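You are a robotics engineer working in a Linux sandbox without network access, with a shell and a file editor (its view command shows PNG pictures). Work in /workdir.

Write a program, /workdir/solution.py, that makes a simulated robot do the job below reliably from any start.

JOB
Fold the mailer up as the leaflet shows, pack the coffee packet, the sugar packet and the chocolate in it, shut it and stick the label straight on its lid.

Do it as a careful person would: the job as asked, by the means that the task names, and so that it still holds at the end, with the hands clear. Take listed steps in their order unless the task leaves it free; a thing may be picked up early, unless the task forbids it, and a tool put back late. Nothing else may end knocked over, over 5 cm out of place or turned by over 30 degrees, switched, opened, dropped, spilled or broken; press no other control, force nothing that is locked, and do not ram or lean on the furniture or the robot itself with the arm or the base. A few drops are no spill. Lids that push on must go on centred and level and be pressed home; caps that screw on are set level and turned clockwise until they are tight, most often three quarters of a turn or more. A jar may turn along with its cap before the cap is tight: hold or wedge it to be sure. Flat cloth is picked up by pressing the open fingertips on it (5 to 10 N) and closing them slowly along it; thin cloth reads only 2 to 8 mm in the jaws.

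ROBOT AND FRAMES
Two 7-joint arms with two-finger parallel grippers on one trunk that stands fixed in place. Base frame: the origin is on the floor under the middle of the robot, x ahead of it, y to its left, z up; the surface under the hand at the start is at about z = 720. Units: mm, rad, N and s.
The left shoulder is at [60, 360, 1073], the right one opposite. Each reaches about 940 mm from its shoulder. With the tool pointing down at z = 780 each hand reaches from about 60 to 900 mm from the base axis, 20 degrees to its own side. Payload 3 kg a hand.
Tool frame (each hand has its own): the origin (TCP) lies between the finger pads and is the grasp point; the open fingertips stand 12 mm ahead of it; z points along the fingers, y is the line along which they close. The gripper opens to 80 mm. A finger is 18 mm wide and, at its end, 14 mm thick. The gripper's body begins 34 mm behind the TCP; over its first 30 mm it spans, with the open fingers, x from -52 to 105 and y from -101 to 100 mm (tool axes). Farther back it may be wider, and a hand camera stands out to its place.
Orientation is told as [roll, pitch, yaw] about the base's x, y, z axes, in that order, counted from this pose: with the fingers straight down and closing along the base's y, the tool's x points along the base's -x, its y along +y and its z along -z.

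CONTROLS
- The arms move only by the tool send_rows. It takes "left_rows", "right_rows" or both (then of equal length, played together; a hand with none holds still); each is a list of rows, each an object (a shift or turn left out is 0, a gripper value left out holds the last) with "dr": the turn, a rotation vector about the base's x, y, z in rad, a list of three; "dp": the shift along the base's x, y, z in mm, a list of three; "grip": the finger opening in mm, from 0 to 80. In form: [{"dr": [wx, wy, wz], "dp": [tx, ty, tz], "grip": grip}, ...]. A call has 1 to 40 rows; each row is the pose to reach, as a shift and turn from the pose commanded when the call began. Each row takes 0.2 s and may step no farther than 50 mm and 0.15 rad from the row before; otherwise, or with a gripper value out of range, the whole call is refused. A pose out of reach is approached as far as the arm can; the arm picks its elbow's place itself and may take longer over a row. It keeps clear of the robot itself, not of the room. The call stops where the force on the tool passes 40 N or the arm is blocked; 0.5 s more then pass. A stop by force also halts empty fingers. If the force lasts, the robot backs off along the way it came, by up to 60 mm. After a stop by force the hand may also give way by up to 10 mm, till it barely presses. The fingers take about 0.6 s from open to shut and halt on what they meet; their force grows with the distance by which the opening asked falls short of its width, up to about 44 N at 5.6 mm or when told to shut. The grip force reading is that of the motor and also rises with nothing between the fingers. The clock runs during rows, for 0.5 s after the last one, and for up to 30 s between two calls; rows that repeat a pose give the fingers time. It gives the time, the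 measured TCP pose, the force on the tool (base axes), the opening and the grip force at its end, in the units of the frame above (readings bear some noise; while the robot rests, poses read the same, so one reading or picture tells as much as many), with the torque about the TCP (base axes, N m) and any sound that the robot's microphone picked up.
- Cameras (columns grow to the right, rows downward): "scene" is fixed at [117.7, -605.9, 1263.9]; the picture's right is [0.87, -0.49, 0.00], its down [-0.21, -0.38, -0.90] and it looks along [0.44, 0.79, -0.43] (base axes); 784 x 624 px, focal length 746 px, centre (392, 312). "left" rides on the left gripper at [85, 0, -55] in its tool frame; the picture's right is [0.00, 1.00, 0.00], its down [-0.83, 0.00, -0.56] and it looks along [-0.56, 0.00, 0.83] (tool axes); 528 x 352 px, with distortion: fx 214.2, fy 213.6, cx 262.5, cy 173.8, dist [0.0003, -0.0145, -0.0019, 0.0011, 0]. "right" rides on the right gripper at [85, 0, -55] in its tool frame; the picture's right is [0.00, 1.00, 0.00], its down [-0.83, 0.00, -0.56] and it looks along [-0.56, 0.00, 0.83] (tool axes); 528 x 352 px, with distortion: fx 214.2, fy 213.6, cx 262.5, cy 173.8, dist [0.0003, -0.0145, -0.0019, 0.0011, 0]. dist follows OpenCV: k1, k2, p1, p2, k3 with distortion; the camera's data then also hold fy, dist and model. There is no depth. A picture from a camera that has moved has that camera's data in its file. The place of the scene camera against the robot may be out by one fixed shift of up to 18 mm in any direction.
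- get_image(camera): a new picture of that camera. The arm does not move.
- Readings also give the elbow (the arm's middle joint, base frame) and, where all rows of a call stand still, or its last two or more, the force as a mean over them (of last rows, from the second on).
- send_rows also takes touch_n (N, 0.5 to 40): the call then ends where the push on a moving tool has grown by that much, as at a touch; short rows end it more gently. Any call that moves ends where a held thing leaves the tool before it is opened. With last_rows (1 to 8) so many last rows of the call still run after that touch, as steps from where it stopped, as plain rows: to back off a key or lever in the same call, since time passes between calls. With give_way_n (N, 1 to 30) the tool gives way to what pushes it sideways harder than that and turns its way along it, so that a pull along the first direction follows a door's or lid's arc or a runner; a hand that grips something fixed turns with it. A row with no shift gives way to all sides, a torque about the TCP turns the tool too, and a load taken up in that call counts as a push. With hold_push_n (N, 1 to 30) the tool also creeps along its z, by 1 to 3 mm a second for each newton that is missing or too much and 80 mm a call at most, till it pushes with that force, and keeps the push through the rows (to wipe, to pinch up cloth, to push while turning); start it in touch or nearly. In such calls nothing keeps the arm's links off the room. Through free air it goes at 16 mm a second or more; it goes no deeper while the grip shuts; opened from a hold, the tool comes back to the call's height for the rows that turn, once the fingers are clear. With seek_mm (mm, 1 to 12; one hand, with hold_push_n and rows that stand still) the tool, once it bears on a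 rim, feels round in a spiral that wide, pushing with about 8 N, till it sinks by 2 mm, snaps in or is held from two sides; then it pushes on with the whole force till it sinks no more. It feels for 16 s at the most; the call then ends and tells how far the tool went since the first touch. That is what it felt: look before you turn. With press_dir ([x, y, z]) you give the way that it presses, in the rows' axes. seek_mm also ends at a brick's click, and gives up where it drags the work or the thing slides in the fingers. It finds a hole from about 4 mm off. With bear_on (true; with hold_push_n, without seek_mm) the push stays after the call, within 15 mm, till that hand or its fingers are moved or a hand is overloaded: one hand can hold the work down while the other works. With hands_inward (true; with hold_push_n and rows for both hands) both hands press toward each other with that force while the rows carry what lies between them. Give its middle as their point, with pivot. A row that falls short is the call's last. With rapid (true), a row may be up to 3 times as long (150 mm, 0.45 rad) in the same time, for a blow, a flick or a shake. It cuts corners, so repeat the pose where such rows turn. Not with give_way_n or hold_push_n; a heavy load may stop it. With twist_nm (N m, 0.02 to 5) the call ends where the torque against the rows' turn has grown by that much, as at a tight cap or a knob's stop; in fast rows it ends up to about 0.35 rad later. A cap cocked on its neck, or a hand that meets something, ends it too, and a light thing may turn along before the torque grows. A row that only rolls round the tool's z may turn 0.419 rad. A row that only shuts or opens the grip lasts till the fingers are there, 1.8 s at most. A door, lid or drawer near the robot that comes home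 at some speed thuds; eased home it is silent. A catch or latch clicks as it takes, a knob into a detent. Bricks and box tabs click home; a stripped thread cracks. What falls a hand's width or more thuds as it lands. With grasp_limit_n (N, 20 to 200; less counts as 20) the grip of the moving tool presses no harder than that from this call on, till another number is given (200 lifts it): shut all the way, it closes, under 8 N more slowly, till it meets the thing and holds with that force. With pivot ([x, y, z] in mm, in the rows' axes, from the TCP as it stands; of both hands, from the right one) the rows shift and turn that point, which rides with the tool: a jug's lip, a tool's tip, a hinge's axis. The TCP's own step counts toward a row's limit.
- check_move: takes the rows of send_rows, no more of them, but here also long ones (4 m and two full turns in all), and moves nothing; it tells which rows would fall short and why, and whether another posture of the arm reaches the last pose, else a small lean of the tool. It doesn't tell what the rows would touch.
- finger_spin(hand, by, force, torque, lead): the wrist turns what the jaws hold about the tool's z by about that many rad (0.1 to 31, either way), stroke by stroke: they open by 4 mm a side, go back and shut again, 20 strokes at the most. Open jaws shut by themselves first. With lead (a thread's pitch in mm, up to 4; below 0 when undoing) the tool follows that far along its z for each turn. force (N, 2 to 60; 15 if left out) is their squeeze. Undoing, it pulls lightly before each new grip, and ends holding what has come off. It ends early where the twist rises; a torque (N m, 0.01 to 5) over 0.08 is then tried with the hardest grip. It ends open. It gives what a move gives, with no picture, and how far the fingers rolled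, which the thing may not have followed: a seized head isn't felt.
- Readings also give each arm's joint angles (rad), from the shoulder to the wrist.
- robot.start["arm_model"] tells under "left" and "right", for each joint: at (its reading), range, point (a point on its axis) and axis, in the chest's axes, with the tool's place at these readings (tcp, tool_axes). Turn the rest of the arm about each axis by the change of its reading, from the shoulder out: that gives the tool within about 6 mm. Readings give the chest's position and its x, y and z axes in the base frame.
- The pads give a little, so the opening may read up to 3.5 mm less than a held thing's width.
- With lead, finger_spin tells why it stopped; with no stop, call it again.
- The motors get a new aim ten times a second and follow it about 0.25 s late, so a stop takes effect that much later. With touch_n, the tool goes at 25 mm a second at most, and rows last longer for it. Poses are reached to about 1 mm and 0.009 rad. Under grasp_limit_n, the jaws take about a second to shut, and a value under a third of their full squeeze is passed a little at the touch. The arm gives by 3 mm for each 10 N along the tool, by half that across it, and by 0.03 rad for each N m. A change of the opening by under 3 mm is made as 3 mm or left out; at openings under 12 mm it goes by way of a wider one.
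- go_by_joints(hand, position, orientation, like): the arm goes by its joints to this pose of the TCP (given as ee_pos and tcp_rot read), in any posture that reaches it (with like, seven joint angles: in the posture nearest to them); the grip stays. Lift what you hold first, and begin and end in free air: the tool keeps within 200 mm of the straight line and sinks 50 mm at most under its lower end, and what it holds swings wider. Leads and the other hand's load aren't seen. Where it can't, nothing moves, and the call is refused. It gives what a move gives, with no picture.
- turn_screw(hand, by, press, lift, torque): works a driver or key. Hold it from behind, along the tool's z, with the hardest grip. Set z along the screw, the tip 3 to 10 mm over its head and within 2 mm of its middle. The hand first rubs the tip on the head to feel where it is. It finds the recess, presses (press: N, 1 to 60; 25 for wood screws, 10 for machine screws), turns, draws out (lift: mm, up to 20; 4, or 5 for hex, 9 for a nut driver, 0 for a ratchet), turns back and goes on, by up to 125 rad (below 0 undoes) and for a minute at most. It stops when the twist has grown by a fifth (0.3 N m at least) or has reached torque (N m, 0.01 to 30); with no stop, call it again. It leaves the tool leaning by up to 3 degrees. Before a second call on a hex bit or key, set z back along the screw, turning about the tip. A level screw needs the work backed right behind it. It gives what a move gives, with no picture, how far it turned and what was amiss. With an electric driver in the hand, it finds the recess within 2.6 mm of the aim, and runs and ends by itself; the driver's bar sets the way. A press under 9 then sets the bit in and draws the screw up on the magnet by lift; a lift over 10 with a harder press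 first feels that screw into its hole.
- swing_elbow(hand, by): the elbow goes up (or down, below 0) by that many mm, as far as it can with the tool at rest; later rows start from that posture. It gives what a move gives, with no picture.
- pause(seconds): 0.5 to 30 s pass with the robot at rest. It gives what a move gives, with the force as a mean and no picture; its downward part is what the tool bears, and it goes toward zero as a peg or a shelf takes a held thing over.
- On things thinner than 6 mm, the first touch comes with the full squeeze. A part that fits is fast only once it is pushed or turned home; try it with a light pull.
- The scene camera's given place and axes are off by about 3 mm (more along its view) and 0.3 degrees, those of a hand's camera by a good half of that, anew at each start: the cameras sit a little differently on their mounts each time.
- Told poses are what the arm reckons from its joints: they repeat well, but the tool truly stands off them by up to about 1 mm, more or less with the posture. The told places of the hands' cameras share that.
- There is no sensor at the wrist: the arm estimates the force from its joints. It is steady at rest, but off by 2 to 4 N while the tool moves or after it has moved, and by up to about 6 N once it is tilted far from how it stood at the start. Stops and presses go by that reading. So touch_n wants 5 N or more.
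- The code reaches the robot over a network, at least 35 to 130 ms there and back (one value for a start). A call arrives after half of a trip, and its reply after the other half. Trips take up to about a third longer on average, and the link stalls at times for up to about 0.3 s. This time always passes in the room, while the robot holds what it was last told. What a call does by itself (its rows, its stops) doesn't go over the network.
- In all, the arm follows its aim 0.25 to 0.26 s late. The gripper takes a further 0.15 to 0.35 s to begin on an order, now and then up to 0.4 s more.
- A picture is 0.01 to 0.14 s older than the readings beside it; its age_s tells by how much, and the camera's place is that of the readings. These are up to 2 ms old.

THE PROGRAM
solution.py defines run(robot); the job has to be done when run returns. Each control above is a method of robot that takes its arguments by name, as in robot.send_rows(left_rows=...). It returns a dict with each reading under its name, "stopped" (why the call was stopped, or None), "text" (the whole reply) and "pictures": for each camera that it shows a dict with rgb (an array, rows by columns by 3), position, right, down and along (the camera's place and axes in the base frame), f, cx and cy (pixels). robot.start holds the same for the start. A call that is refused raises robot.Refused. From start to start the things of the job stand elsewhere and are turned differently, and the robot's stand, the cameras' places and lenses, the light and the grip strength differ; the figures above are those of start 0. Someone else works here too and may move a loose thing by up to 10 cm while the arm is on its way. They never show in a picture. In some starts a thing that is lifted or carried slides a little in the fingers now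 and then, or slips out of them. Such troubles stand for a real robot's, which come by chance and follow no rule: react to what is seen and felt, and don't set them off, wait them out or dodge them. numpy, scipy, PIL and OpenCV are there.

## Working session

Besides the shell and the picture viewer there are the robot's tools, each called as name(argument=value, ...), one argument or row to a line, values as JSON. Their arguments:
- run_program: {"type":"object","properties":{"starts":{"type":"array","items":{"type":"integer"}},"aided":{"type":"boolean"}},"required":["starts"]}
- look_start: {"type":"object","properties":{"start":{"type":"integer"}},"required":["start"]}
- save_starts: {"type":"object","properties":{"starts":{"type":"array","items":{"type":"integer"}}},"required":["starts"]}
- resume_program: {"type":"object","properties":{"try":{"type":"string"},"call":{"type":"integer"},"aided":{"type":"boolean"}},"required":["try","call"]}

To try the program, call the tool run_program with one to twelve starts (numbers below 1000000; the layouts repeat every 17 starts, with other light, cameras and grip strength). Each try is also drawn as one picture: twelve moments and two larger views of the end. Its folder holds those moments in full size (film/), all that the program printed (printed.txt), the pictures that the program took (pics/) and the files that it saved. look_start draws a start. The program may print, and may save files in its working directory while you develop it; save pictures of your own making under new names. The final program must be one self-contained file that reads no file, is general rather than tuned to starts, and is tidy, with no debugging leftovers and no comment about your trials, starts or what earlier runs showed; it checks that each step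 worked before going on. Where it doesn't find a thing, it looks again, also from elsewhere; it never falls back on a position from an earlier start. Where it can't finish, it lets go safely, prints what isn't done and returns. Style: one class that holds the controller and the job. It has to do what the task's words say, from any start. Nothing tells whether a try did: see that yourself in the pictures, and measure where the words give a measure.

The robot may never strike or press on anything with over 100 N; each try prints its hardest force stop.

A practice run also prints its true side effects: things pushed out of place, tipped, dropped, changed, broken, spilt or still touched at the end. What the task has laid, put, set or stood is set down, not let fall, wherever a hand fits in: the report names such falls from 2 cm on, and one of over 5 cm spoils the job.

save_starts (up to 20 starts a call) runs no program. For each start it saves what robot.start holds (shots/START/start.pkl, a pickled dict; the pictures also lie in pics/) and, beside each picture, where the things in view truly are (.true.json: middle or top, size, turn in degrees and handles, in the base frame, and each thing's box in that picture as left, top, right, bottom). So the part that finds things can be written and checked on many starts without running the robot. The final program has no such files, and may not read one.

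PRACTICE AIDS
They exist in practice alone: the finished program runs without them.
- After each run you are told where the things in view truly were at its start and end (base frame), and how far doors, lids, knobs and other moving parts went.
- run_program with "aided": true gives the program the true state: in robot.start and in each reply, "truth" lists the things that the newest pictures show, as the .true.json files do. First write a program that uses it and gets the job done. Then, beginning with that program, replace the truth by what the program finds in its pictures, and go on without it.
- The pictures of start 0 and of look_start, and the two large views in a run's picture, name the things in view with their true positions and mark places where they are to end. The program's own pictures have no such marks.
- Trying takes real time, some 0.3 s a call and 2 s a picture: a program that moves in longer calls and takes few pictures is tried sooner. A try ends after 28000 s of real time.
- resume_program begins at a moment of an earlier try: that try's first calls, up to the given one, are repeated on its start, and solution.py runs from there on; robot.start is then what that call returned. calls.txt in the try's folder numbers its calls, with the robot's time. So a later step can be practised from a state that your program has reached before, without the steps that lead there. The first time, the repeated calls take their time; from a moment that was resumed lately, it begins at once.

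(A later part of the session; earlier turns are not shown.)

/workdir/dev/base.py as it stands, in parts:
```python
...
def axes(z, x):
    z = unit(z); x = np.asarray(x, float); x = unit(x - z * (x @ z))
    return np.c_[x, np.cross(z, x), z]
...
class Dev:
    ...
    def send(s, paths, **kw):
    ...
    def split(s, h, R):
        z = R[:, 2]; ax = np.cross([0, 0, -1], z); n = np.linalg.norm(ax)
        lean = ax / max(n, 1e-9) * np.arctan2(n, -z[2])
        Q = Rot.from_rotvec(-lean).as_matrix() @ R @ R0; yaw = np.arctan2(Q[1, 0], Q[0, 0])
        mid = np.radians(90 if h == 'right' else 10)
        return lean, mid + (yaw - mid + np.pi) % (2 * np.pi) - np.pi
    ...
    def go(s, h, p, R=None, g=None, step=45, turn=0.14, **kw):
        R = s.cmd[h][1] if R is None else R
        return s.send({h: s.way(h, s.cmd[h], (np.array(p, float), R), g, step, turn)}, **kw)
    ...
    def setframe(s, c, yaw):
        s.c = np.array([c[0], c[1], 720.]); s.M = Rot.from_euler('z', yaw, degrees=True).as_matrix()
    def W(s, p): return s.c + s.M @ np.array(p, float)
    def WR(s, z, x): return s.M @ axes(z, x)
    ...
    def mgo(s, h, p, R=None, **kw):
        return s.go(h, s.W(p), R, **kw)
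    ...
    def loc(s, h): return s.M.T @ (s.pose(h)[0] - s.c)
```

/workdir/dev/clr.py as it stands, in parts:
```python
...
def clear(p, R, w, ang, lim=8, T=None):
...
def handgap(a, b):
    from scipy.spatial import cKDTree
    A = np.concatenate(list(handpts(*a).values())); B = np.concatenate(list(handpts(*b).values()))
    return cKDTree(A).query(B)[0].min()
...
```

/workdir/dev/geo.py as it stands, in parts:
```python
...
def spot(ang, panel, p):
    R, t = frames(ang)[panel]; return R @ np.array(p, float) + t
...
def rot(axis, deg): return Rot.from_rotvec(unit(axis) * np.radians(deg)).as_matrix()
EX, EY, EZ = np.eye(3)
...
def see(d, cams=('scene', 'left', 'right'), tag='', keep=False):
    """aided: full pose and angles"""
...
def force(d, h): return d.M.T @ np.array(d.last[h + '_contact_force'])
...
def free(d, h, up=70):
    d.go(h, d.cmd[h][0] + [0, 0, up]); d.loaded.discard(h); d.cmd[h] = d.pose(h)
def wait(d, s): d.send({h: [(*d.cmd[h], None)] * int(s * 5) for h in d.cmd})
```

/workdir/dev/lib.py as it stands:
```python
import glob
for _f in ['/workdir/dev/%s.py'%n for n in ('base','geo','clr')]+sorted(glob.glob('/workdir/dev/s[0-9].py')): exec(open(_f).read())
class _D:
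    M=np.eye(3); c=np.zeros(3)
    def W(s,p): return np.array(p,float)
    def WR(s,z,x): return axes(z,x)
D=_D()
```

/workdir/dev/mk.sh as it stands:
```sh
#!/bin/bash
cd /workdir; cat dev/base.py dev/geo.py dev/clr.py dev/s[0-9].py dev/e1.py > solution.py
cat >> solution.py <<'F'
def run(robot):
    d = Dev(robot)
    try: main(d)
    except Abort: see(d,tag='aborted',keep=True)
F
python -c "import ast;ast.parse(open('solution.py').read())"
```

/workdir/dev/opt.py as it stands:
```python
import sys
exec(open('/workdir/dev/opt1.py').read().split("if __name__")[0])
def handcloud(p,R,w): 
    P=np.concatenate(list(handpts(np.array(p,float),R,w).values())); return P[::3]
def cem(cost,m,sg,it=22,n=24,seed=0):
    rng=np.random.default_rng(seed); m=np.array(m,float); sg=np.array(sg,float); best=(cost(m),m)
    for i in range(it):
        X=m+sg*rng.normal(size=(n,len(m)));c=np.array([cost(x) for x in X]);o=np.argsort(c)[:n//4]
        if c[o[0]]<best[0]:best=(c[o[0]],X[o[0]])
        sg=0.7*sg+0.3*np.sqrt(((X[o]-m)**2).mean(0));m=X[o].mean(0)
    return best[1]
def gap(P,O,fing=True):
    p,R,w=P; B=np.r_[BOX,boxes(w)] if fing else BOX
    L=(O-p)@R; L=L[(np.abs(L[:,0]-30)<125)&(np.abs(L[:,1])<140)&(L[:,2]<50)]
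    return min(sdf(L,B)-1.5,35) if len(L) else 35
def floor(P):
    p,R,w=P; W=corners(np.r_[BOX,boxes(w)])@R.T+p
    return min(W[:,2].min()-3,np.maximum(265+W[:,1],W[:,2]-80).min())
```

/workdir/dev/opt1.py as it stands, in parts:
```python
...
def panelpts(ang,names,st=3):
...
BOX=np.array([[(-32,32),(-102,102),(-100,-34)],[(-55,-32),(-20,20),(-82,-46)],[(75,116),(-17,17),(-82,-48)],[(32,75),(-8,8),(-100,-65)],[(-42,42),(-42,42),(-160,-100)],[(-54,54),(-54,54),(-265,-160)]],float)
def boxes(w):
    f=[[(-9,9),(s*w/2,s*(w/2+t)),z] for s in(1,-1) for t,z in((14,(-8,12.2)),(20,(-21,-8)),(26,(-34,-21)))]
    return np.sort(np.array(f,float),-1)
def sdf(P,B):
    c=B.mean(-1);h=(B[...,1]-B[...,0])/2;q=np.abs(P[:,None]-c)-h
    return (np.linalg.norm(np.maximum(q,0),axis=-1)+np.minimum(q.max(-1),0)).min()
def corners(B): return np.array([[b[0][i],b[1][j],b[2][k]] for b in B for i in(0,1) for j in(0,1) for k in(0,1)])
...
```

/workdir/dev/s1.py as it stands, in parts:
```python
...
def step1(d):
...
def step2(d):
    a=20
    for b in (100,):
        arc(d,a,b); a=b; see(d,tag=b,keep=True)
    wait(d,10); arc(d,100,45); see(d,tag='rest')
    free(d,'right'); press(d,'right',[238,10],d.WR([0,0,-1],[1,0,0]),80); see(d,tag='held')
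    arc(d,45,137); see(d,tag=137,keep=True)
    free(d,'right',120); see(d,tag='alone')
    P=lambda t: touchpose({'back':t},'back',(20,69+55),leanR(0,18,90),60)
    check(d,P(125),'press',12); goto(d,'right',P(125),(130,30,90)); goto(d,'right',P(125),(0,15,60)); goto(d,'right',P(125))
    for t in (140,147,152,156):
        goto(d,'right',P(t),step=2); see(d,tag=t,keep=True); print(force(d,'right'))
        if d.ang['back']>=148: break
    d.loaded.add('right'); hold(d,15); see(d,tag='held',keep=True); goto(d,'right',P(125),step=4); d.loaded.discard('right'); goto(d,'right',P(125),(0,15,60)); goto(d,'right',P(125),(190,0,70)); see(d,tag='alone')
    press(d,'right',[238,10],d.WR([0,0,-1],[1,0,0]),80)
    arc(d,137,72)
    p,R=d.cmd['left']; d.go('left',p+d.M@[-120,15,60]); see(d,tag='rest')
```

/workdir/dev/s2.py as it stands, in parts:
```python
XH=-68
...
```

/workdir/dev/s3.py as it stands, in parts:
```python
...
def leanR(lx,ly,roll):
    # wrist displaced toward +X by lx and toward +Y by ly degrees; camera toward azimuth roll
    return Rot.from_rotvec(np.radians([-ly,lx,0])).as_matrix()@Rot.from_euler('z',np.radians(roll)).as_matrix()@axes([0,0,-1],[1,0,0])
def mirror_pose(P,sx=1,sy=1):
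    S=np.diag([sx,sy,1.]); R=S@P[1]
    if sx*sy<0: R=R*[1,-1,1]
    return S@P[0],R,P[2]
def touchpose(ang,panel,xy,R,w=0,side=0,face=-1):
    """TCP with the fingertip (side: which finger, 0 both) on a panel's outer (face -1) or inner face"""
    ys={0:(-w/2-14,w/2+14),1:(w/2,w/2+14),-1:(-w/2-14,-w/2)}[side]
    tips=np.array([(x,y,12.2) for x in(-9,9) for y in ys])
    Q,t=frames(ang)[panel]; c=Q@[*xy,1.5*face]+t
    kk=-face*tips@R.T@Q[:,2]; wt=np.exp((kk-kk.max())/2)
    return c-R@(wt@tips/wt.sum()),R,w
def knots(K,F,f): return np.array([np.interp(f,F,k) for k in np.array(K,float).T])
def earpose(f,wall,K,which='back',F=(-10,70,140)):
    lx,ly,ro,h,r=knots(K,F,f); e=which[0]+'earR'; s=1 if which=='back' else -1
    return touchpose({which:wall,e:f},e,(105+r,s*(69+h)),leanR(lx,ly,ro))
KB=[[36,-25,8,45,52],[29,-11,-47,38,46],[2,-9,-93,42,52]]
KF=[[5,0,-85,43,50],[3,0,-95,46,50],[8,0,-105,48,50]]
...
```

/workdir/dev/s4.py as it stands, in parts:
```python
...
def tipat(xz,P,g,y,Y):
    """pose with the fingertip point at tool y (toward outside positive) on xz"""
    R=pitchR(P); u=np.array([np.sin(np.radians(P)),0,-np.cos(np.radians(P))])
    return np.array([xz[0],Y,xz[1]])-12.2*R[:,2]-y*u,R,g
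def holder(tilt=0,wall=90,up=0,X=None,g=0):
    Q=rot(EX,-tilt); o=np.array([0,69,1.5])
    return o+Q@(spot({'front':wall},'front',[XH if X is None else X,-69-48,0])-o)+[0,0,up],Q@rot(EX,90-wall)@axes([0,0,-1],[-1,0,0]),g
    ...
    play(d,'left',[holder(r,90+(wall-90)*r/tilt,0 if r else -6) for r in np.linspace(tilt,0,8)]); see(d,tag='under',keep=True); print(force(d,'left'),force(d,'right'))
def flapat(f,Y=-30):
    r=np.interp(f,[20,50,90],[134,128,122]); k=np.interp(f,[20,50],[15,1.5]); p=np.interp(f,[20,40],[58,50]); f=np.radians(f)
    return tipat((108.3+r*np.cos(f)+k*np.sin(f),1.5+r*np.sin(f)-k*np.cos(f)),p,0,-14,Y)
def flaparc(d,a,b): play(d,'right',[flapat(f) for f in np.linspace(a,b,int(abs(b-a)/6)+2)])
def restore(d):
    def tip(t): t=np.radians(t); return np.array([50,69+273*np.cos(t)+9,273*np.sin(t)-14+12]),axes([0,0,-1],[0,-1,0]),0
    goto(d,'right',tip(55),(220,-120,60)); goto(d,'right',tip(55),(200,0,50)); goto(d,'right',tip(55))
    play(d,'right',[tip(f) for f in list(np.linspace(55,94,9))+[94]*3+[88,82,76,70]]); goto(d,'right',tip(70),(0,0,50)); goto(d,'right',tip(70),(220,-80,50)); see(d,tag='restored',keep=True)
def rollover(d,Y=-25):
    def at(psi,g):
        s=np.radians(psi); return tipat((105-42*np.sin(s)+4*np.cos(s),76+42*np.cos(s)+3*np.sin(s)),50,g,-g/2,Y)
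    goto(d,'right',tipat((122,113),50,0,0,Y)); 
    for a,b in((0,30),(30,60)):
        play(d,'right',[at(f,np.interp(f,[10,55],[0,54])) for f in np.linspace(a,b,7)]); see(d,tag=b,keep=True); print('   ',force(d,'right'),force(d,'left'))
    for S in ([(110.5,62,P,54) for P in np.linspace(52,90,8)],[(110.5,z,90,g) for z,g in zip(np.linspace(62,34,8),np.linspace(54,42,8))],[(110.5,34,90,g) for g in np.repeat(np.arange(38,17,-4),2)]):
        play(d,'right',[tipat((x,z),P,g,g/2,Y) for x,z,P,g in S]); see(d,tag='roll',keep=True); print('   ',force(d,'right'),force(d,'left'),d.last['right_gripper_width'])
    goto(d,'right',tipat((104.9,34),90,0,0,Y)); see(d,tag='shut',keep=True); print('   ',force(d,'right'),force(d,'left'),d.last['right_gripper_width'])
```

```bash
cd /workdir; cat > /tmp/o3.py <<'E'
exec(open('/workdir/dev/opt.py').read())
which=sys.argv[1]; B=float(sys.argv[2]); e=which[0]+'earR'
H=([-68,-69,49.5],axes([0,0,-1],[-1,0,0]),3)
if len(sys.argv)==3:
    for f in (125,132,140): print(handgap(earpose(f,62,KB),H),handgap(earpose(f,90,KF,'front'),H))
    print(handgap(tipat((110.5,62),90,54,27,-25),H)); sys.exit()
base={'back':B,'lid':1,'wingR':8,'front':90,'fearR':0,'bearR':0 if which=='back' else 85}
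O=np.r_[panelpts(base,[n for n in('back','lid','tuck','wingR','front','fearR','bearR') if n!=e],6),panelpts({**base,'back':B-4,'wingR':0},['wingR'],6)]
O2=panelpts({**base,'back':B+11},['lid','wingR','tuck'],6)
HC=handcloud(*H); O=O[O[:,0]>-50]
phis=[-26,0,25,50,75,100,125,148];E={f:panelpts({**base,e:f},[e],5) for f in phis}
F=(-26,60,148)
def K(x): 
    k=x.reshape(3,5).copy(); k[:,3]=np.clip(k[:,3],25,48); k[:,4]=np.clip(k[:,4],46,52); return k
def score(x):
    out=[]
    for f in phis:
        P=earpose(f,base[which],K(x),which,F); W=corners(BOX)@P[1].T+P[0]
        out.append(min(floor(P),gap(P,O),gap(P,O2)+3 if f>10 else 35,gap(P,E[f],False),35+6*min(0,sdf((E[f]-P[0])@P[1],boxes(0))+0.5),W[:,0].min()+12-15 if f>100 else 35))
    return np.array(out)
def cost(x):
    k=K(x); s=score(x); return -min(s.min(),14)-0.2*np.minimum(s,14).mean()+0.015*np.abs(np.diff(k[:,:3],axis=0)).sum()+0.02*np.hypot(k[:,0],k[:,1]).sum()
for x0 in eval(sys.argv[3]):
    x=cem(cost,np.ravel([list(k)+[40,50] for k in x0]),[10,10,20,6,2]*3,it=32); print(K(x).round().astype(int).tolist(),score(x),flush=True)
E
python /tmp/o3.py back 62
(timeout 550 python /tmp/o3.py back 70 "[[(36,-15,8),(29,-11,-47),(12,-9,-93)],[(45,10,-50),(30,-10,-80),(10,-15,-90)],[(45,20,0),(35,-10,-30),(10,-20,-60)]]" > /tmp/a.txt &
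timeout 550 python /tmp/o3.py back 70 "[[(45,0,180),(35,-20,210),(10,-20,260)],[(35,20,-90),(30,-10,-90),(15,-20,-100)],[(50,-10,90),(40,-20,0),(15,-20,-80)]]" > /tmp/b.txt; wait); cat /tmp/a.txt /tmp/b.txt
```

```text
32.475697040996145 19.842428816172053
24.56719020010192 16.91745902522445
13.891208704194753 12.758409947614993
2.8996760684213037
[[39, -32, -4, 47, 52], [27, -20, -64, 48, 46], [31, -15, -103, 48, 52]] [ 0.1  1.5 -0.1 -1.5  0.9 -0.8 -1.5 -1.4]
[[42, -5, -32, 48, 50], [37, -12, -98, 33, 52], [37, -1, -101, 48, 52]] [-1.5  2.   0.4  5.5 11.1 -1.7 -2.3 -3.6]
[[45, 3, -29, 48, 49], [36, 4, -39, 31, 51], [33, -16, -107, 48, 52]] [-2.2 -3.8 -0.7 -0.5 -2.  -1.4 -0.1 -0.7]
[[41, -16, 177, 25, 51], [43, -36, 201, 48, 52], [24, -12, 273, 48, 52]] [-3.9  0.6  1.  -5.  -6.3  4.   3.3 -5. ]
[[43, -9, -42, 44, 49], [42, -17, -96, 42, 47], [30, -17, -108, 48, 52]] [-2.1  5.2  0.8  1.3  1.8  2.3  2.2 -2.6]
[[41, -27, 11, 48, 52], [40, -21, -19, 48, 52], [43, -9, -71, 48, 52]] [-0.6  6.   8.  11.7  1.   6.8 -3.2 -4.9]
```

```bash
cd /workdir; sed -i 's/W\[:,0\].min()+12-15 if f>100 else 35/gap(P,HC)-15 if f>100 else 35/; s/if f>10 else 35/if 10<f<110 else 35/; s/H=(\[-68,-69,49.5\],axes(\[0,0,-1\],\[-1,0,0\]),3)/H=([-68,-69,55],leanR(-10,0,180),3)/; s/phis=\[-26,0,25,50,75,100,125,148\]/phis=[-24,0,25,50,75,100,120,142]/; s/F=(-26,60,148)/F=(-24,20,70,142)/; s/reshape(3,5)/reshape(4,5)/; s/\[10,10,20,6,2\]\*3,it=32/[6,6,12,5,2]*4,it=32/' /tmp/o3.py
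(timeout 570 python /tmp/o3.py back 70 "[[(41,-22,10),(41,-22,-10),(35,-18,-40),(8,-15,-90)],[(42,-5,-32),(42,-10,-70),(33,-14,-95),(8,-15,-95)]]" > /tmp/a.txt &
timeout 570 python /tmp/o3.py back 70 "[[(48,10,180),(45,-10,185),(35,-25,210),(10,-20,260)],[(50,15,-10),(48,0,-10),(30,-20,-20),(10,-25,-60)]]" > /tmp/b.txt; wait); cat /tmp/a.txt /tmp/b.txt
```

```text
[[42, -20, 18, 46, 48], [36, -20, -18, 48, 52], [34, -18, -59, 42, 52], [7, -10, -83, 48, 51]] [ 2.1  6.   5.   8.   8.3  6.8 10.1 12.8]
[[43, -4, -33, 45, 52], [37, -17, -64, 47, 52], [37, -11, -98, 38, 52], [7, -11, -89, 48, 52]] [ 1.9  3.8  4.5  8.8 11.8  5.2 16.3 11.1]
[[33, 10, 167, 33, 50], [52, -40, 166, 48, 52], [38, -35, 213, 46, 52], [2, -4, 282, 44, 52]] [ 2.3  0.3  0.6 -0.3 -1.   6.7 14.   6.9]
[[38, 12, -12, 41, 52], [44, -14, -9, 48, 52], [30, -14, -32, 39, 51], [22, -9, -65, 43, 48]] [0.8 2.3 4.3 2.2 8.8 3.  2.1 0.9]
```

```bash
cd /workdir; python - <<'E'
s=open('/workdir/dev/s3.py').read()
a=s.index('def earpose'); b=s.index('KB=')
s=s[:a]+'''def earpose(f,wall,K,which='back'):
    K=np.array(K,float); lx,ly,ro,h,r,w=knots(K[:,1:],K[:,0],f); e=which[0]+'earR'; s=1 if which=='back' else -1
    return touchpose({which:wall,e:f},e,(105+r,s*(69+h)),leanR(lx,ly,ro),w,-1 if w>0 else 0,inside=w>0)
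'''+s[b:]
s=s.replace("w=0,side=0,face=-1):","w=0,side=0,face=-1,inside=False):")
open('/workdir/dev/s3.py','w').write(s)
E
cat > /tmp/o3.py <<'E'
exec(open('/workdir/dev/opt.py').read())
B=70; e='bearR'
H=([-75,-69,55],leanR(-10,0,180),3); HC=handcloud(*H)
base={'back':B,'lid':1,'wingR':8,'front':90}
O=np.r_[panelpts(base,['back','lid','tuck','wingR','front','fearR'],6),panelpts({**base,'back':B-4,'wingR':0},['wingR'],6)]
O2=panelpts({**base,'back':B+11},['lid','wingR','tuck'],6); O=O[O[:,0]>-50]
for X0 in eval(sys.argv[1]):
    X0=np.array(X0,float); F=X0[:,0]; phis=np.linspace(F[0],F[-1],7); E={f:panelpts({**base,e:f},[e],5) for f in phis}; op=X0[0,6]>0
    def K(x): 
        k=np.c_[F,x.reshape(-1,6)]; k[:,4]=np.clip(k[:,4],25,48); k[:,5]=np.clip(k[:,5],46,52); k[:,6]=np.clip(k[:,6],25,80)*op; return k
    def score(x):
        out=[]
        for f in phis:
            P=earpose(f,B,K(x)); L=(E[f]-P[0])@P[1]; FB=boxes(P[2])
            out.append(min(floor(P),gap(P,O),gap(P,O2)+3 if 0<f<110 else 35,gap(P,E[f],False),35+6*min(0,sdf(L,FB)+0.5),sdf(L,FB[:3]) if op else 35,gap(P,HC)-15))
        return np.array(out)
    def cost(x):
        k=K(x); s=score(x); return -min(s.min(),15)-0.2*np.minimum(s,15).mean()+0.015*np.abs(np.diff(k[:,1:4],axis=0)).sum()+0.02*np.hypot(k[:,1],k[:,2]).sum()
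    x=cem(cost,X0[:,1:].ravel(),[7,7,14,5,2,10]*len(F),it=30); print(K(x).round().astype(int).tolist(),score(x),flush=True)
E
python - <<'E'
exec(open('/workdir/dev/lib.py').read()); print(leanR(25,0,0))
E
(timeout 570 python /tmp/o3.py "[[(-24,28,0,0,42,52,75),(40,28,-8,-35,45,50,50),(100,12,-10,-75,45,50,28)],[(-24,35,-8,-15,42,52,60),(40,25,-15,-45,45,50,40),(100,8,-10,-90,45,50,28)]]" > /tmp/a.txt &
timeout 570 python /tmp/o3.py "[[(35,30,-18,-60,42,52,0),(90,18,-14,-80,45,50,0),(142,7,-10,-88,48,52,0)],[(35,10,-25,-90,42,52,0),(90,8,-14,-90,45,50,0),(142,7,-10,-90,48,52,0)]]" > /tmp/b.txt; wait); cat /tmp/a.txt /tmp/b.txt
```

```text
[[ 0.9  0.  -0.4]
 [ 0.  -1.   0. ]
 [-0.4  0.  -0.9]]
[[-24, 34, 13, 22, 48, 52, 80], [40, 34, -8, -26, 47, 52, 61], [100, 19, -5, -67, 34, 52, 50]] [11.3 12.7 16.4 19.  16.6 15.9 16.4]
[[-24, 37, 9, 9, 43, 52, 80], [40, 30, -8, -37, 39, 52, 80], [100, 30, -9, -66, 48, 52, 56]] [10.5 15.2 15.6 19.4 19.5 17.9 14.4]
[[35, 31, -27, -56, 36, 52, 0], [90, 10, -23, -60, 47, 52, 0], [142, 8, -8, -91, 45, 52, 0]] [10.3 10.4 13.1 11.  10.6 15.1 13.9]
[[35, 39, -22, -89, 48, 52, 0], [90, 5, -22, -92, 48, 52, 0], [142, 0, -4, -89, 37, 52, 0]] [ 6.5  5.   4.9  9.9 14.3 18.3 10.2]
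```

```bash
cd /workdir; python - <<'E'
s=open('/workdir/dev/s3.py').read()
a=s.index('KB=')
s=s[:a]+'''KB1=[[-24,35,11,18,46,52,80],[40,33,-8,-28,45,52,66],[100,20,-6,-67,40,52,50]]
KB2=[[35,31,-27,-56,38,52,0],[90,10,-22,-62,47,52,0],[142,8,-8,-90,46,52,0]]
KF=[[-14,5,0,-85,43,50,0],[70,3,0,-95,46,50,0],[145,10,0,-100,48,50,0]]
SIDE={'right':1,'left':-1}; OTHER={'right':'left','left':'right'}; SN={'right':'R','left':'L'}
def mir(h,P): return mirror_pose(P,SIDE[h])
def play(d,h,P,**kw): return d.send({h:[(d.W(p),d.M@R,g) for p,R,g in [mir(h,q) for q in P]]},**kw)
def goto(d,h,P,off=(0,0,0),**kw):
    P=mir(h,(P[0]+np.array(off),P[1],P[2])); return d.go(h,d.W(P[0]),d.M@P[1],P[2],**kw)
def check(d,P,tag='',lim=6,ang=None,h='right'): 
    c=clear(*mir(h,P),{**d.ang,**(ang or {})},lim)
    if c: print('CLR',tag,c)
    if any(float(x.split(':')[1])<0 for x in c.split() if x[0]!='f'): raise Abort
def hold(d,s):
    for k in range(int(np.ceil(s/8))): wait(d,min(8,s-8*k))
def sweep(d,h,P,a,b,st=9): play(d,h,[P(f) for f in np.linspace(a,b,int(abs(b-a)/st)+2)])
def ears(d,h):
    w=d.ang['back']; P=lambda f: earpose(f,w,KB1); back=-60*P(-24)[1][:,2]
    check(d,P(-24),'ear0',h=h)
    goto(d,h,P(-24),back+[40,0,100]); goto(d,h,P(-24),back); goto(d,h,P(-24),step=15)
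    sweep(d,h,P,-24,100); hold(d,2); see(d,tag='stage1',keep=True); sweep(d,h,P,100,60); goto(d,h,P(60),-70*P(60)[1][:,2]); see(d,tag='rest')
    w=d.ang['back']; P=lambda f: earpose(f,w,KB2); back=-70*P(33)[1][:,2]; check(d,P(33),'ear1',h=h)
    goto(d,h,P(33),back); goto(d,h,P(33),step=15); sweep(d,h,P,33,142); see(d,tag='stage2',keep=True); hold(d,12); sweep(d,h,P,142,68); goto(d,h,P(68),(40,-20,80))
    P=lambda f: earpose(f,90,KF,'front')
    goto(d,h,P(-14),(0,0,80)); goto(d,h,P(-14),step=15); sweep(d,h,P,-14,145); see(d,tag='front',keep=True); hold(d,12); sweep(d,h,P,145,70); goto(d,h,P(70),(30,0,90)); see(d,tag='ears')
'''
open('/workdir/dev/s3.py','w').write(s)

open('/workdir/dev/s2.py','w').write('''XH=75; HH=54
def holder(tilt=0,wall=90,up=0,g=0):
    Q=rot(EX,-tilt); o=np.array([0,69,1.5])
    return o+Q@(spot({'front':wall},'front',[XH,-69-HH,0])-o)+[0,0,up],Q@rot(EX,90-wall)@leanR(10,0,0),g
def bear(d,h,n=15):
    f0=force(d,h)[2]; d.loaded.add(h)
    for k in range(5):
        f=force(d,h)[2]-f0
        if f>n-3: break
        d.go(h,d.cmd[h][0]-[0,0,min(5,(n-f)/3.0)],step=2)
    print('bear',h,force(d,h),d.loc(h),k)
def step3(d):
    # tip the blank back by its lid
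    b=d.ang['back']+d.ang['lid']*0.7
    free(d,'right'); RH=d.WR([0,0,-1],[0,-1,0])
    def tip(t,r=250):
        t=np.radians(t); return d.W([-20,69+r*np.cos(t)-10.5*np.sin(t),1.5+r*np.sin(t)+12+2*np.cos(t)]),RH,0
    d.mgo('right',[330,-60,300],d.WR([0,0,-1],[1,0,0]),g=80)
    d.mgo('left',[-260,-40,290],RH,g=0); d.go('left',tip(b+15)[0])
    d.send({'left':[tip(t) for t in np.linspace(b+15,18,22)]})
    d.mgo('left',[-150,250,300]); d.mgo('left',[-300,0,300],d.WR([0,0,-1],[-1,0,0]))
def flatframe(d):
    Q,t=d.full; B=Q@[0,69,1.5]+t; d.setframe(B-d.M@[0,69,0],d.yaw); return -Rot.from_matrix(Q).as_euler('xyz',degrees=True)[0]
def step4(d):
    see(d,tag='tipped'); tau=flatframe(d); h='right'
    om=max(tau,72); P=holder(tau,0,g=70); P=(P[0],holder(tau,om-tau)[1],70)
    goto(d,h,P,(0,0,70)); goto(d,h,P,step=15); goto(d,h,(*P[:2],0)); see(d,tag='pinched',keep=True)
    play(d,h,[holder(t,np.interp(t,[0,tau],[90,om])-t,up=np.interp(t,[0,20],[5,0])) for t in np.linspace(tau,0,18)]); see(d,tag='down',keep=True)
    d.setframe([440,d.c[1]],-90); goto(d,h,holder(up=5),step=15); goto(d,h,holder(up=-8),step=2,touch_n=6); bear(d,h); see(d,tag='set')
def swap(d,h):
    goto(d,h,holder(g=50),(60,0,110)); goto(d,h,holder(g=50),(10,0,60)); goto(d,h,holder(g=50),step=15); goto(d,h,holder())
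    o=OTHER[h]; d.loaded.add(h); d.go(o,d.cmd[o][0],g=50); d.loaded.discard(o); goto(d,o,holder(g=50),(10,0,60)); goto(d,o,holder(g=50),(150,0,130)); bear(d,h); see(d,tag='swapped')
''')
s=open('/workdir/dev/s4.py').read()
s=s[:s.index('def holder')]+'''def flapat(f,Y=-30):
    r=np.interp(f,[20,50,90],[134,128,122]); k=np.interp(f,[20,50],[15,1.5]); p=np.interp(f,[20,40],[58,50]); f=np.radians(f)
    return tipat((108.3+r*np.cos(f)+k*np.sin(f),1.5+r*np.sin(f)-k*np.cos(f)),p,0,-14,Y)
def flapup(d,h,Y=-30,tilt=30):
    o=OTHER[h]; dz=d.loc(o)[2]-HH-1.5; pre=d.cmd[o]
    play(d,o,[holder(r,up=dz) for r in np.linspace(0,tilt,8)]); see(d,tag='tilted',keep=True)
    Q,t=d.full; tip=d.M.T@(Q@[262*SIDE[h],-36,0]+t-d.c)
    P=tipat((abs(tip[0])-14,tip[2]-24),58,0,-14,Y)
    goto(d,h,P,(60,0,120)); goto(d,h,P,(40,0,5)); goto(d,h,P,step=15)
    play(d,o,[holder(r,up=dz+1) for r in np.linspace(tilt,0,8)]); bear(d,o); see(d,tag='under')
def tuckpose(t,lid=0,s=1):
    q=spot({'back':t,'lid':lid},'tuck',[50,342,0]); return q+[0,9*s,-4],axes([0,0,-1],[0,-1,0]),0
def restore(d,h):
    P=tuckpose
    goto(d,h,P(58),(220,-120,60)); goto(d,h,P(58),(200,0,50)); goto(d,h,P(58))
    play(d,h,[P(f) for f in list(np.linspace(58,96,9))+[96]*3+[90,84,78,72]]); goto(d,h,P(72),(0,0,50)); goto(d,h,P(72),(220,-80,50)); see(d,tag='restored')
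def lidback(d,h):
    P=lambda l: tuckpose(88,l,-1)
    goto(d,h,P(12),(200,-20,40)); goto(d,h,P(12),(0,-10,40)); goto(d,h,P(12)); sweep(d,h,P,12,-32,5); see(d,tag='lid',keep=True); hold(d,4); sweep(d,h,P,-32,0,5); goto(d,h,P(0),(0,0,40)); goto(d,h,P(0),(220,-40,40)); see(d,tag='lidback')
def rollover(d,h,Y=-25):
    o=OTHER[h]
    def at(psi,g):
        s=np.radians(psi); return tipat((105-42*np.sin(s)+4*np.cos(s),76+42*np.cos(s)+3*np.sin(s)),50,g,-g/2,Y)
    goto(d,h,tipat((118,115),50,0,0,Y))
    play(d,h,[at(f,np.interp(f,[10,55],[0,54])) for f in np.linspace(0,60,13)])
    for S in ([(110.5,62,P,54) for P in np.linspace(52,90,8)],[(110.5,z,90,g) for z,g in zip(np.linspace(62,36,8),np.linspace(54,42,8))],[(110.5,36,90,g) for g in np.repeat(np.arange(38,17,-4),2)]):
        play(d,h,[tipat((x,z),P,g,g/2,Y) for x,z,P,g in S]); see(d,tag='roll',keep=True); print('   ',force(d,h),force(d,o),d.last[h+'_gripper_width'])
    P=tipat((104.9,36),90,0,0,Y); play(d,h,[P]*5); see(d,tag='shut',keep=True); print('   ',force(d,h),force(d,o),d.last[h+'_gripper_width'])
    P=(*P[:2],50); play(d,h,[P]*4); see(d,tag='open',keep=True); goto(d,h,P,(0,0,70)); goto(d,h,P,(100,0,110))
def wallR(d):
    h='right'; flapup(d,h); sweep(d,h,flapat,24,98,6); hold(d,3); sweep(d,h,flapat,98,35,6); goto(d,h,flapat(35),(70,0,30)); goto(d,h,flapat(35),(70,0,150))
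    restore(d,h)
    goto(d,h,flapat(35),(70,0,150)); goto(d,h,flapat(35),(60,0,20)); goto(d,h,flapat(35)); sweep(d,h,flapat,35,88,6); see(d,tag='up',keep=True); rollover(d,h)
def wallL(d):
    h='left'; lidback(d,h); flapup(d,h); sweep(d,h,flapat,24,88,6); see(d,tag='up',keep=True); rollover(d,h)
'''
open('/workdir/dev/s4.py','w').write(s)
s=open('/workdir/dev/s1.py').read()
s=s.replace("for t in (140,147,152,156):","for t in (147,152,154):").replace(">=148: break",">=146.5: break")
open('/workdir/dev/s1.py','w').write(s)
E
cat > dev/e1.py <<'E'
def main(d):
    step1(d); step2(d); step3(d); step4(d); ears(d,'left'); swap(d,'left'); ears(d,'right'); wallR(d); swap(d,'right'); wallL(d)
E
dev/mk.sh
```

```text
(no output)
```

run_program(
  starts=[7],
  aided=true,
)

```text
start 7: the program ran to its end; ended at 366 s after 278 calls; force stops 1, the hardest at 48 N; side effects: parcel front is still touched; parcel right inner is still touched; picture: runs/049_start7/film.png
truly, at the start (base frame, mm): mailer middle [485.0, -36.0, 721.0], turned -91.0 degrees; coffee packet middle [521.0, 327.0, 738.0], turned -94.0 degrees; mailer inside top [489.0, -36.0, 723.0], turned -91.0 degrees; sugar packet middle [608.0, 315.0, 737.0], turned -99.0 degrees; chocolate middle [695.0, 304.0, 736.0], turned -95.0 degrees; label middle [667.0, -465.0, 795.0], turned -89.0 degrees; order board middle [615.0, 315.0, 735.0], turned -97.0 degrees; mailer right outer wall middle [482.0, -181.0, 721.0], turned to 0.0 degrees (shut 90.0, open 0.0); mailer left inner wall middle [490.0, 188.0, 721.0], turned to 0.0 degrees (shut 90.0, open 0.0); mailer right wall top middle [481.0, -221.0, 721.0], turned to 0.0 degrees (shut 90.0, open 0.0); mailer right back ear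 middle [587.0, -175.0, 721.0], turned to 0.0 degrees (shut 90.0, open 0.0); mailer left wall top middle [490.0, 149.0, 721.0], turned to 0.0 degrees (shut 90.0, open 0.0); mailer right inner wall middle [480.0, -260.0, 721.0], turned to 0.0 degrees (shut 90.0, open 0.0); mailer right front ear middle [378.0, -170.0, 721.0], turned to -0.0 degrees (shut 90.0, open 0.0); mailer back wall middle [591.0, -38.0, 721.0], turned to -0.0 degrees (shut 90.0, open 0.0); mailer left outer wall middle [489.0, 109.0, 721.0], turned to 0.0 degrees (shut 90.0, open 0.0)
truly, at the end (base frame, mm): mailer middle [447.0, -30.0, 722.0], turned -89.0 degrees; coffee packet middle [521.0, 327.0, 738.0], turned -94.0 degrees; label middle [667.0, -465.0, 795.0], turned -89.0 degrees; mailer left front ear middle [406.0, 77.0, 758.0], turned to 84.9 degrees (shut 90.0, open 0.0); mailer right front ear middle [411.0, -137.0, 758.0], turned to 86.6 degrees (shut 90.0, open 0.0); mailer front wall middle [377.0, -31.0, 758.0], turned to 88.4 degrees (shut 90.0, open 0.0); mailer right inner wall middle [450.0, -142.0, 796.0], turned to 71.3 degrees (shut 90.0, open 0.0); mailer right wall top middle [451.0, -178.0, 786.0], turned to 41.4 degrees (shut 90.0, open 0.0); mailer right outer wall middle [450.0, -158.0, 752.0], turned to 56.1 degrees (shut 90.0, open 0.0); mailer left outer wall middle [444.0, 115.0, 722.0], turned to 0.4 degrees (shut 90.0, open 0.0); mailer left back ear middle [489.0, 83.0, 761.0], turned to 78.4 degrees (shut 90.0, open 0.0); mailer right back ear middle [493.0, -136.0, 761.0], turned to 86.3 degrees (shut 90.0, open 0.0); mailer back wall middle [522.0, -28.0, 758.0], turned to 80.9 degrees (shut 90.0, open 0.0); mailer left inner wall middle [442.0, 194.0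, 722.0], turned to -0.0 degrees (shut 90.0, open 0.0); mailer right lid wing middle [540.0, -152.0, 861.0], turned to 2.9 degrees (shut 90.0, open 0.0); mailer lid middle [538.0, -27.0, 860.0], turned to -0.0 degrees (shut 90.0, open 0.0)
truly, parts that move: mailer right outer wall turns from 90 (shut) to 0 (open) degrees: 0 at the start, 0 to 90.8 on the way, 56.1 at the end; mailer left inner wall turns from 90 (shut) to 0 (open) degrees: 0 at the start, 0 to 0 on the way, -0 at the end; mailer right wall top turns from 90 (shut) to 0 (open) degrees: 0 at the start, -0.1 to 70.7 on the way, 41.4 at the end; mailer right back ear turns from 90 (shut) to 0 (open) degrees: 0 at the start, -49.5 to 130.5 on the way, 86.3 at the end; mailer left wall top turns from 90 (shut) to 0 (open) degrees: 0 at the start, 0 to 0.1 on the way, 0.1 at the end; mailer right inner wall turns from 90 (shut) to 0 (open) degrees: 0 at the start, 0 to 97.3 on the way, 71.3 at the end; mailer right front ear turns from 90 (shut) to 0 (open) degrees: -0 at the start, -0 to 144.7 on the way, 86.6 at the end; mailer back wall turns from 90 (shut) to 0 (open) degrees: -0 at the start, -1.3 to 153.3 on the way, 80.9 at the end
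.5 -28.8 720.1] [  0.3  -0.2 -88.1] back=73 fearR=86 bearR=77 outerR=10 topR=6 innerR=5 bearL=78 wingL=7 fearL=85 front=89
restored t339 [445.  -29.6 720.1] [  0.3  -0.2 -88.9] back=92 fearR=86 bearR=88 outerR=44 topR~6 innerR~5 bearL=78 wingL=7 fearL=85 front=89
up t346 [445.8 -28.2 720.1] [  0.3  -0.2 -88.7] back=79 fearR=89 bearR=88 outerR=83 topR=9 innerR=2 wingR=3 bearL=78 wingL~7 fearL=85 front=89
SHORT right hand out of reach, approached as far as the arm can: row 6 (row 6: the arm would meet the other arm; short by 4.0 mm and 0.14 rad)
roll t352 [445.7 -28.4 719.5] [  0.    0.  -88.7] back~79 fearR=90 bearR=98 outerR=90 topR=70 innerR=18 wingR=3 bearL=78 wingL~7 fearL=85 front=89
    [ 0.6 -2.9  3.1] [-6.6 -1.3 11.7] 54.5
SHORT right hand out of reach, approached as far as the arm can: row 1 (row 1: the arm would meet the other arm; short by 3.0 mm and 0.105 rad)
roll t353 [445.7 -28.4 719.8] [  0.2  -0.2 -88.7] back~79 fearR=90 bearR=98 outerR=90 topR=70 innerR=18 wingR=3 bearL=78 wingL~7 fearL=85 front=89
    [ 0.2 -3.   3. ] [-5.6 -0.9 12. ] 54.5
SHORT right hand out of reach, approached as far as the arm can: row 1 (row 1: the arm would meet the other arm; short by 12.0 mm and 0.105 rad)
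roll t354 [446.  -28.1 720.2] [ -0.2  -0.2 -88.5] back~79 fearR=96 bearR=97 outerR=90 topR=71 innerR=23 wingR=3 bearL=78 wingL~7 fearL=85 front=89
    [ 7.2 -0.4  0.3] [-8.  -0.8 11.5] 40.3
SHORT right hand out of reach, approached as far as the arm can: row 1 (row 1: the arm would meet the other arm; short by 12.0 mm and 0.105 rad)
shut t356 [447.  -22.4 720.5] [ -0.   -0.5 -87.9] back~79 fearR=96 bearR=92 outerR=90 topR=54 innerR=97 wingR=3 bearL=78 wingL~7 fearL=85 front=89
    [21.7  2.3  0.3] [-16.4  -1.6  13.6] 19.4
SHORT right hand out of reach, approached as far as the arm can: row 1 (row 1: the arm would meet the other arm; short by 11.0 mm and 0.105 rad)
open t357 [445.7 -27.6 720. ] [  0.3  -0.2 -88.7] back~79 fearR=90 bearR=89 outerR=89 topR=40 innerR=56 wingR=3 bearL=78 wingL~7 fearL=85 front=89
SHORT right hand out of reach, approached as far as the arm can: row 1 (row 1: the arm would meet the other arm; short by 13.0 mm and 0.105 rad)
STOP stopped in row 4 (right hand): the force on the tool passed its limit at 48 N (the readings are from after the stop); the commanded pose is now the measured one
aborted t366 [447.  -29.6 719.5] [  0.    0.  -88.6] back=81 fearR=87 bearR=86 outerR=56 topR=41 innerR=71 wingR=3 bearL=78 wingL~7 fearL=85 front=88
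```

```bash
cd /workdir; sed -n 12,52p runs/049_start7/printed.txt | cut -c1-190
```

```text
held t76 [421.8 -38.7 720.2] [ -0.4  -0.1 -90.3] back=51 wingL=8
137 t80 [421.8 -39.  720.3] [  0.   -0.2 -90.2] back=136 bearR=-2 bearL=-2 wingL=9 lid=9
alone t82 [417.  -38.  719.5] [  0.    0.  -88.4] back=135 bearR=-2 bearL=-2 wingL=9 lid=6
CLR press f+/back:10 f-/back:10
147 t90 [412.  -37.2 719.5] [  0.    0.  -86.9] back=140 bearR=-6 bearL=-6 wingL=8 lid=2
[0.6 3.1 9.9]
152 t92 [411.  -37.  719.5] [  0.    0.  -86.7] back=145 bearR=-17 bearL=-17 wingL=8 lid=2
[ 2.9  5.8 16.5]
154 t93 [410.  -37.  719.5] [  0.    0.  -86.7] back=149 bearR=-27 bearL=-27 wingL=8 lid=2
[ 2.8  8.9 24.2]
held t110 [409.2 -37.  719.5] [  0.    0.  -86.8] back=153 bearR=-50 bearL=-46 wingL=8 lid=2
alone t114 [407.2 -36.9 719.8] [  0.4  -0.1 -86.1] back=134 bearR=-27 bearL=-25 wingL=8 lid=2
press [ 3.1 -4.2 17. ] [238.   10.8  15.2] 1
rest t128 [402.4 -36.1 720.1] [ -0.4  -0.2 -83.3] back=93 bearR=-27 bearL=-25 wingL=8 lid=2
tipped t146 [476.6 -25.8 798.9] [-73.   -0.2 -83.1] back~93 bearR=-11 bearL=-10 wingL~8 lid~2
pinched t151 [474.6 -26.2 798.1] [-72.1  -0.3 -83.1] back=72 bearR=-10 bearL~-10 wingL~8 lid~2
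down t155 [429.8 -31.5 728.5] [ -6.7   0.  -83. ] back=69 bearR=-8 bearL~-10 wingL~8 front=81
bear right [ 1.2 -4.2 15.3] [ 74.2 -68.4  44.1] 2
set t160 [440.9 -30.5 720.1] [  0.4   0.2 -90.4] back=70 bearR=-11 bearL~-10 wingL~8 front=90
stage1 t171 [441.  -30.4 719.9] [  0.3   0.2 -90.1] back=82 bearR=-11 bearL=102 wingL=7 front=90 lid=-2
rest t176 [441. -30. 720.] [  0.3   0.2 -90. ] back~82 bearR=-11 bearL=56 wingL=7 front=90 lid~-2
stage2 t183 [441.8 -30.6 719.5] [  0.    0.  -90.4] back=71 bearR~-11 bearL=133 wingL=7 front=90 lid=-2
front t208 [441.2 -30.5 720.3] [  0.    0.2 -90.4] back=72 bearR=-11 bearL=79 wingL~7 fearL=144 front=90 lid~-2
ears t226 [440.  -30.  720.2] [ -0.2   0.2 -90. ] back~72 bearR=-11 bearL=78 wingL=7 fearL=85 front=90 lid~-2
bear left [-4.2 -2.1 14.7] [-74.5 -67.9  55.4] 1
swapped t238 [442.  -29.8 719.9] [  0.3  -0.2 -89.5] back=72 bearR=-11 bearL=78 wingL=7 fearL=85 front=90
stage1 t249 [442.2 -29.8 719.7] [  0.3   0.  -89.2] back=90 bearR=104 bearL=78 wingL~7 fearL=85 front=90
rest t252 [442.2 -29.8 719.9] [  0.3  -0.2 -89.2] back=88 bearR=57 bearL=78 wingL=7 fearL=85 front=90
stage2 t258 [443.8 -28.8 720.1] [  0.3  -0.2 -88.7] back=72 bearR=130 bearL=78 wingL~7 fearL=85 front=89 lid=-2
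front t285 [443.2 -29.2 720.1] [  0.3  -0.2 -89.2] back=73 fearR=144 bearR=77 bearL=78 wingL~7 fearL=85 front=89 lid=-2
ears t302 [443.  -29.6 719.7] [  0.3   0.  -89.5] back=73 fearR=86 bearR=77 bearL=78 wingL~7 fearL=85 front=89 lid~-2
tilted t304 [453.3 -29.5 754.7] [-29.6  -0.  -89.5] back=73 fearR=86 bearR=77 bearL=78 wingL=7 fearL=85 front=90 lid~-2
bear left [-2.9 -0.6 17.4] [-74.6 -68.2  54.6] 2
under t312 [446.5 -28.8 720.1] [  0.3  -0.2 -88.1] back=73 fearR=86 bearR=77 outerR=10 topR=6 innerR=5 bearL=78 wingL=7 fearL=85 front=89
restored t339 [445.  -29.6 720.1] [  0.3  -0.2 -88.9] back=92 fearR=86 bearR=88 outerR=44 topR~6 innerR~5 bearL=78 wingL=7 fearL=85 front=89
up t346 [445.8 -28.2 720.1] [  0.3  -0.2 -88.7] back=79 fearR=89 bearR=88 outerR=83 topR=9 innerR=2 wingR=3 bearL=78 wingL~7 fearL=85 front=89
SHORT right hand out of reach, approached as far as the arm can: row 6 (row 6: the arm would meet the other arm; short by 4.0 mm and 0.14 rad)
roll t352 [445.7 -28.4 719.5] [  0.    0.  -88.7] back~79 fearR=90 bearR=98 outerR=90 topR=70 innerR=18 wingR=3 bearL=78 wingL~7 fearL=85 front=89
    [ 0.6 -2.9  3.1] [-6.6 -1.3 11.7] 54.5
SHORT right hand out of reach, approached as far as the arm can: row 1 (row 1: the arm would meet the other arm; short by 3.0 mm and 0.105 rad)
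roll t353 [445.7 -28.4 719.8] [  0.2  -0.2 -88.7] back~79 fearR=90 bearR=98 outerR=90 topR=70 innerR=18 wingR=3 bearL=78 wingL~7 fearL=85 front=89
```

View /workdir/runs/049_start7/film.png

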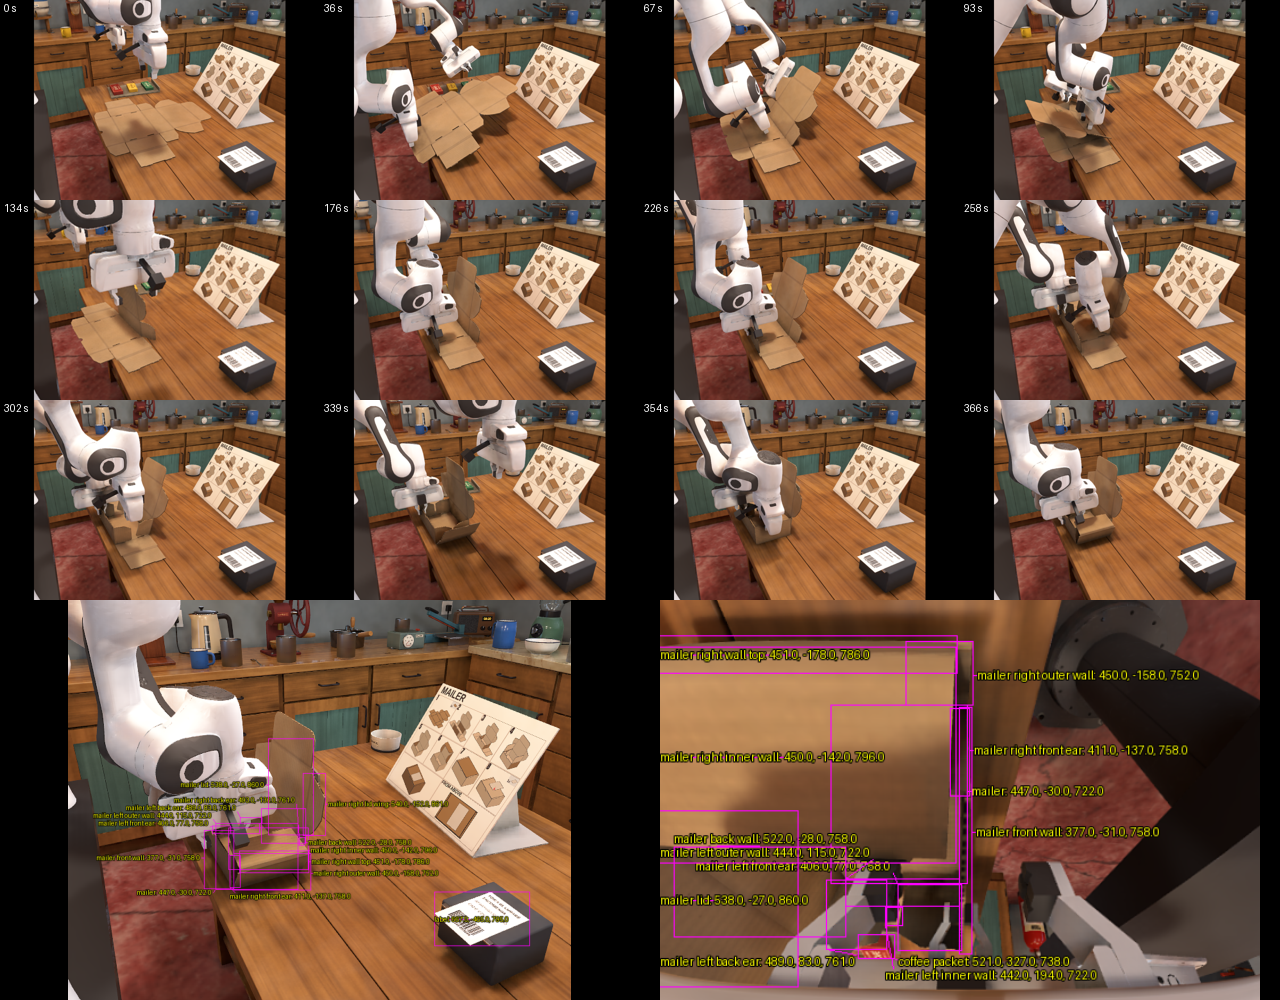

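```bash
cd /workdir; grep -n "33[6-9]\.\|34[0-1]\." runs/049_start7/calls.txt | tr '\n' ';'; cat > dev/e1.py <<'E'
def main(d):
    see(d); d.loaded.add('left'); h='right'
    goto(d,h,flapat(35),(70,0,150)); see(d); goto(d,h,flapat(35),(60,0,20)); goto(d,h,flapat(35)); see(d)
    for f in (45,55,62,69,76,83,90): goto(d,h,flapat(f)); see(d,tag=f,keep=True)
E
dev/mk.sh
```

```text
237:237 336.1 s send_rows;238:238 338.6 s send_rows;239:239 338.6 s get_image;240:240 338.7 s get_image;241:241 338.7 s get_image;242:242 341.2 s send_rows;
```

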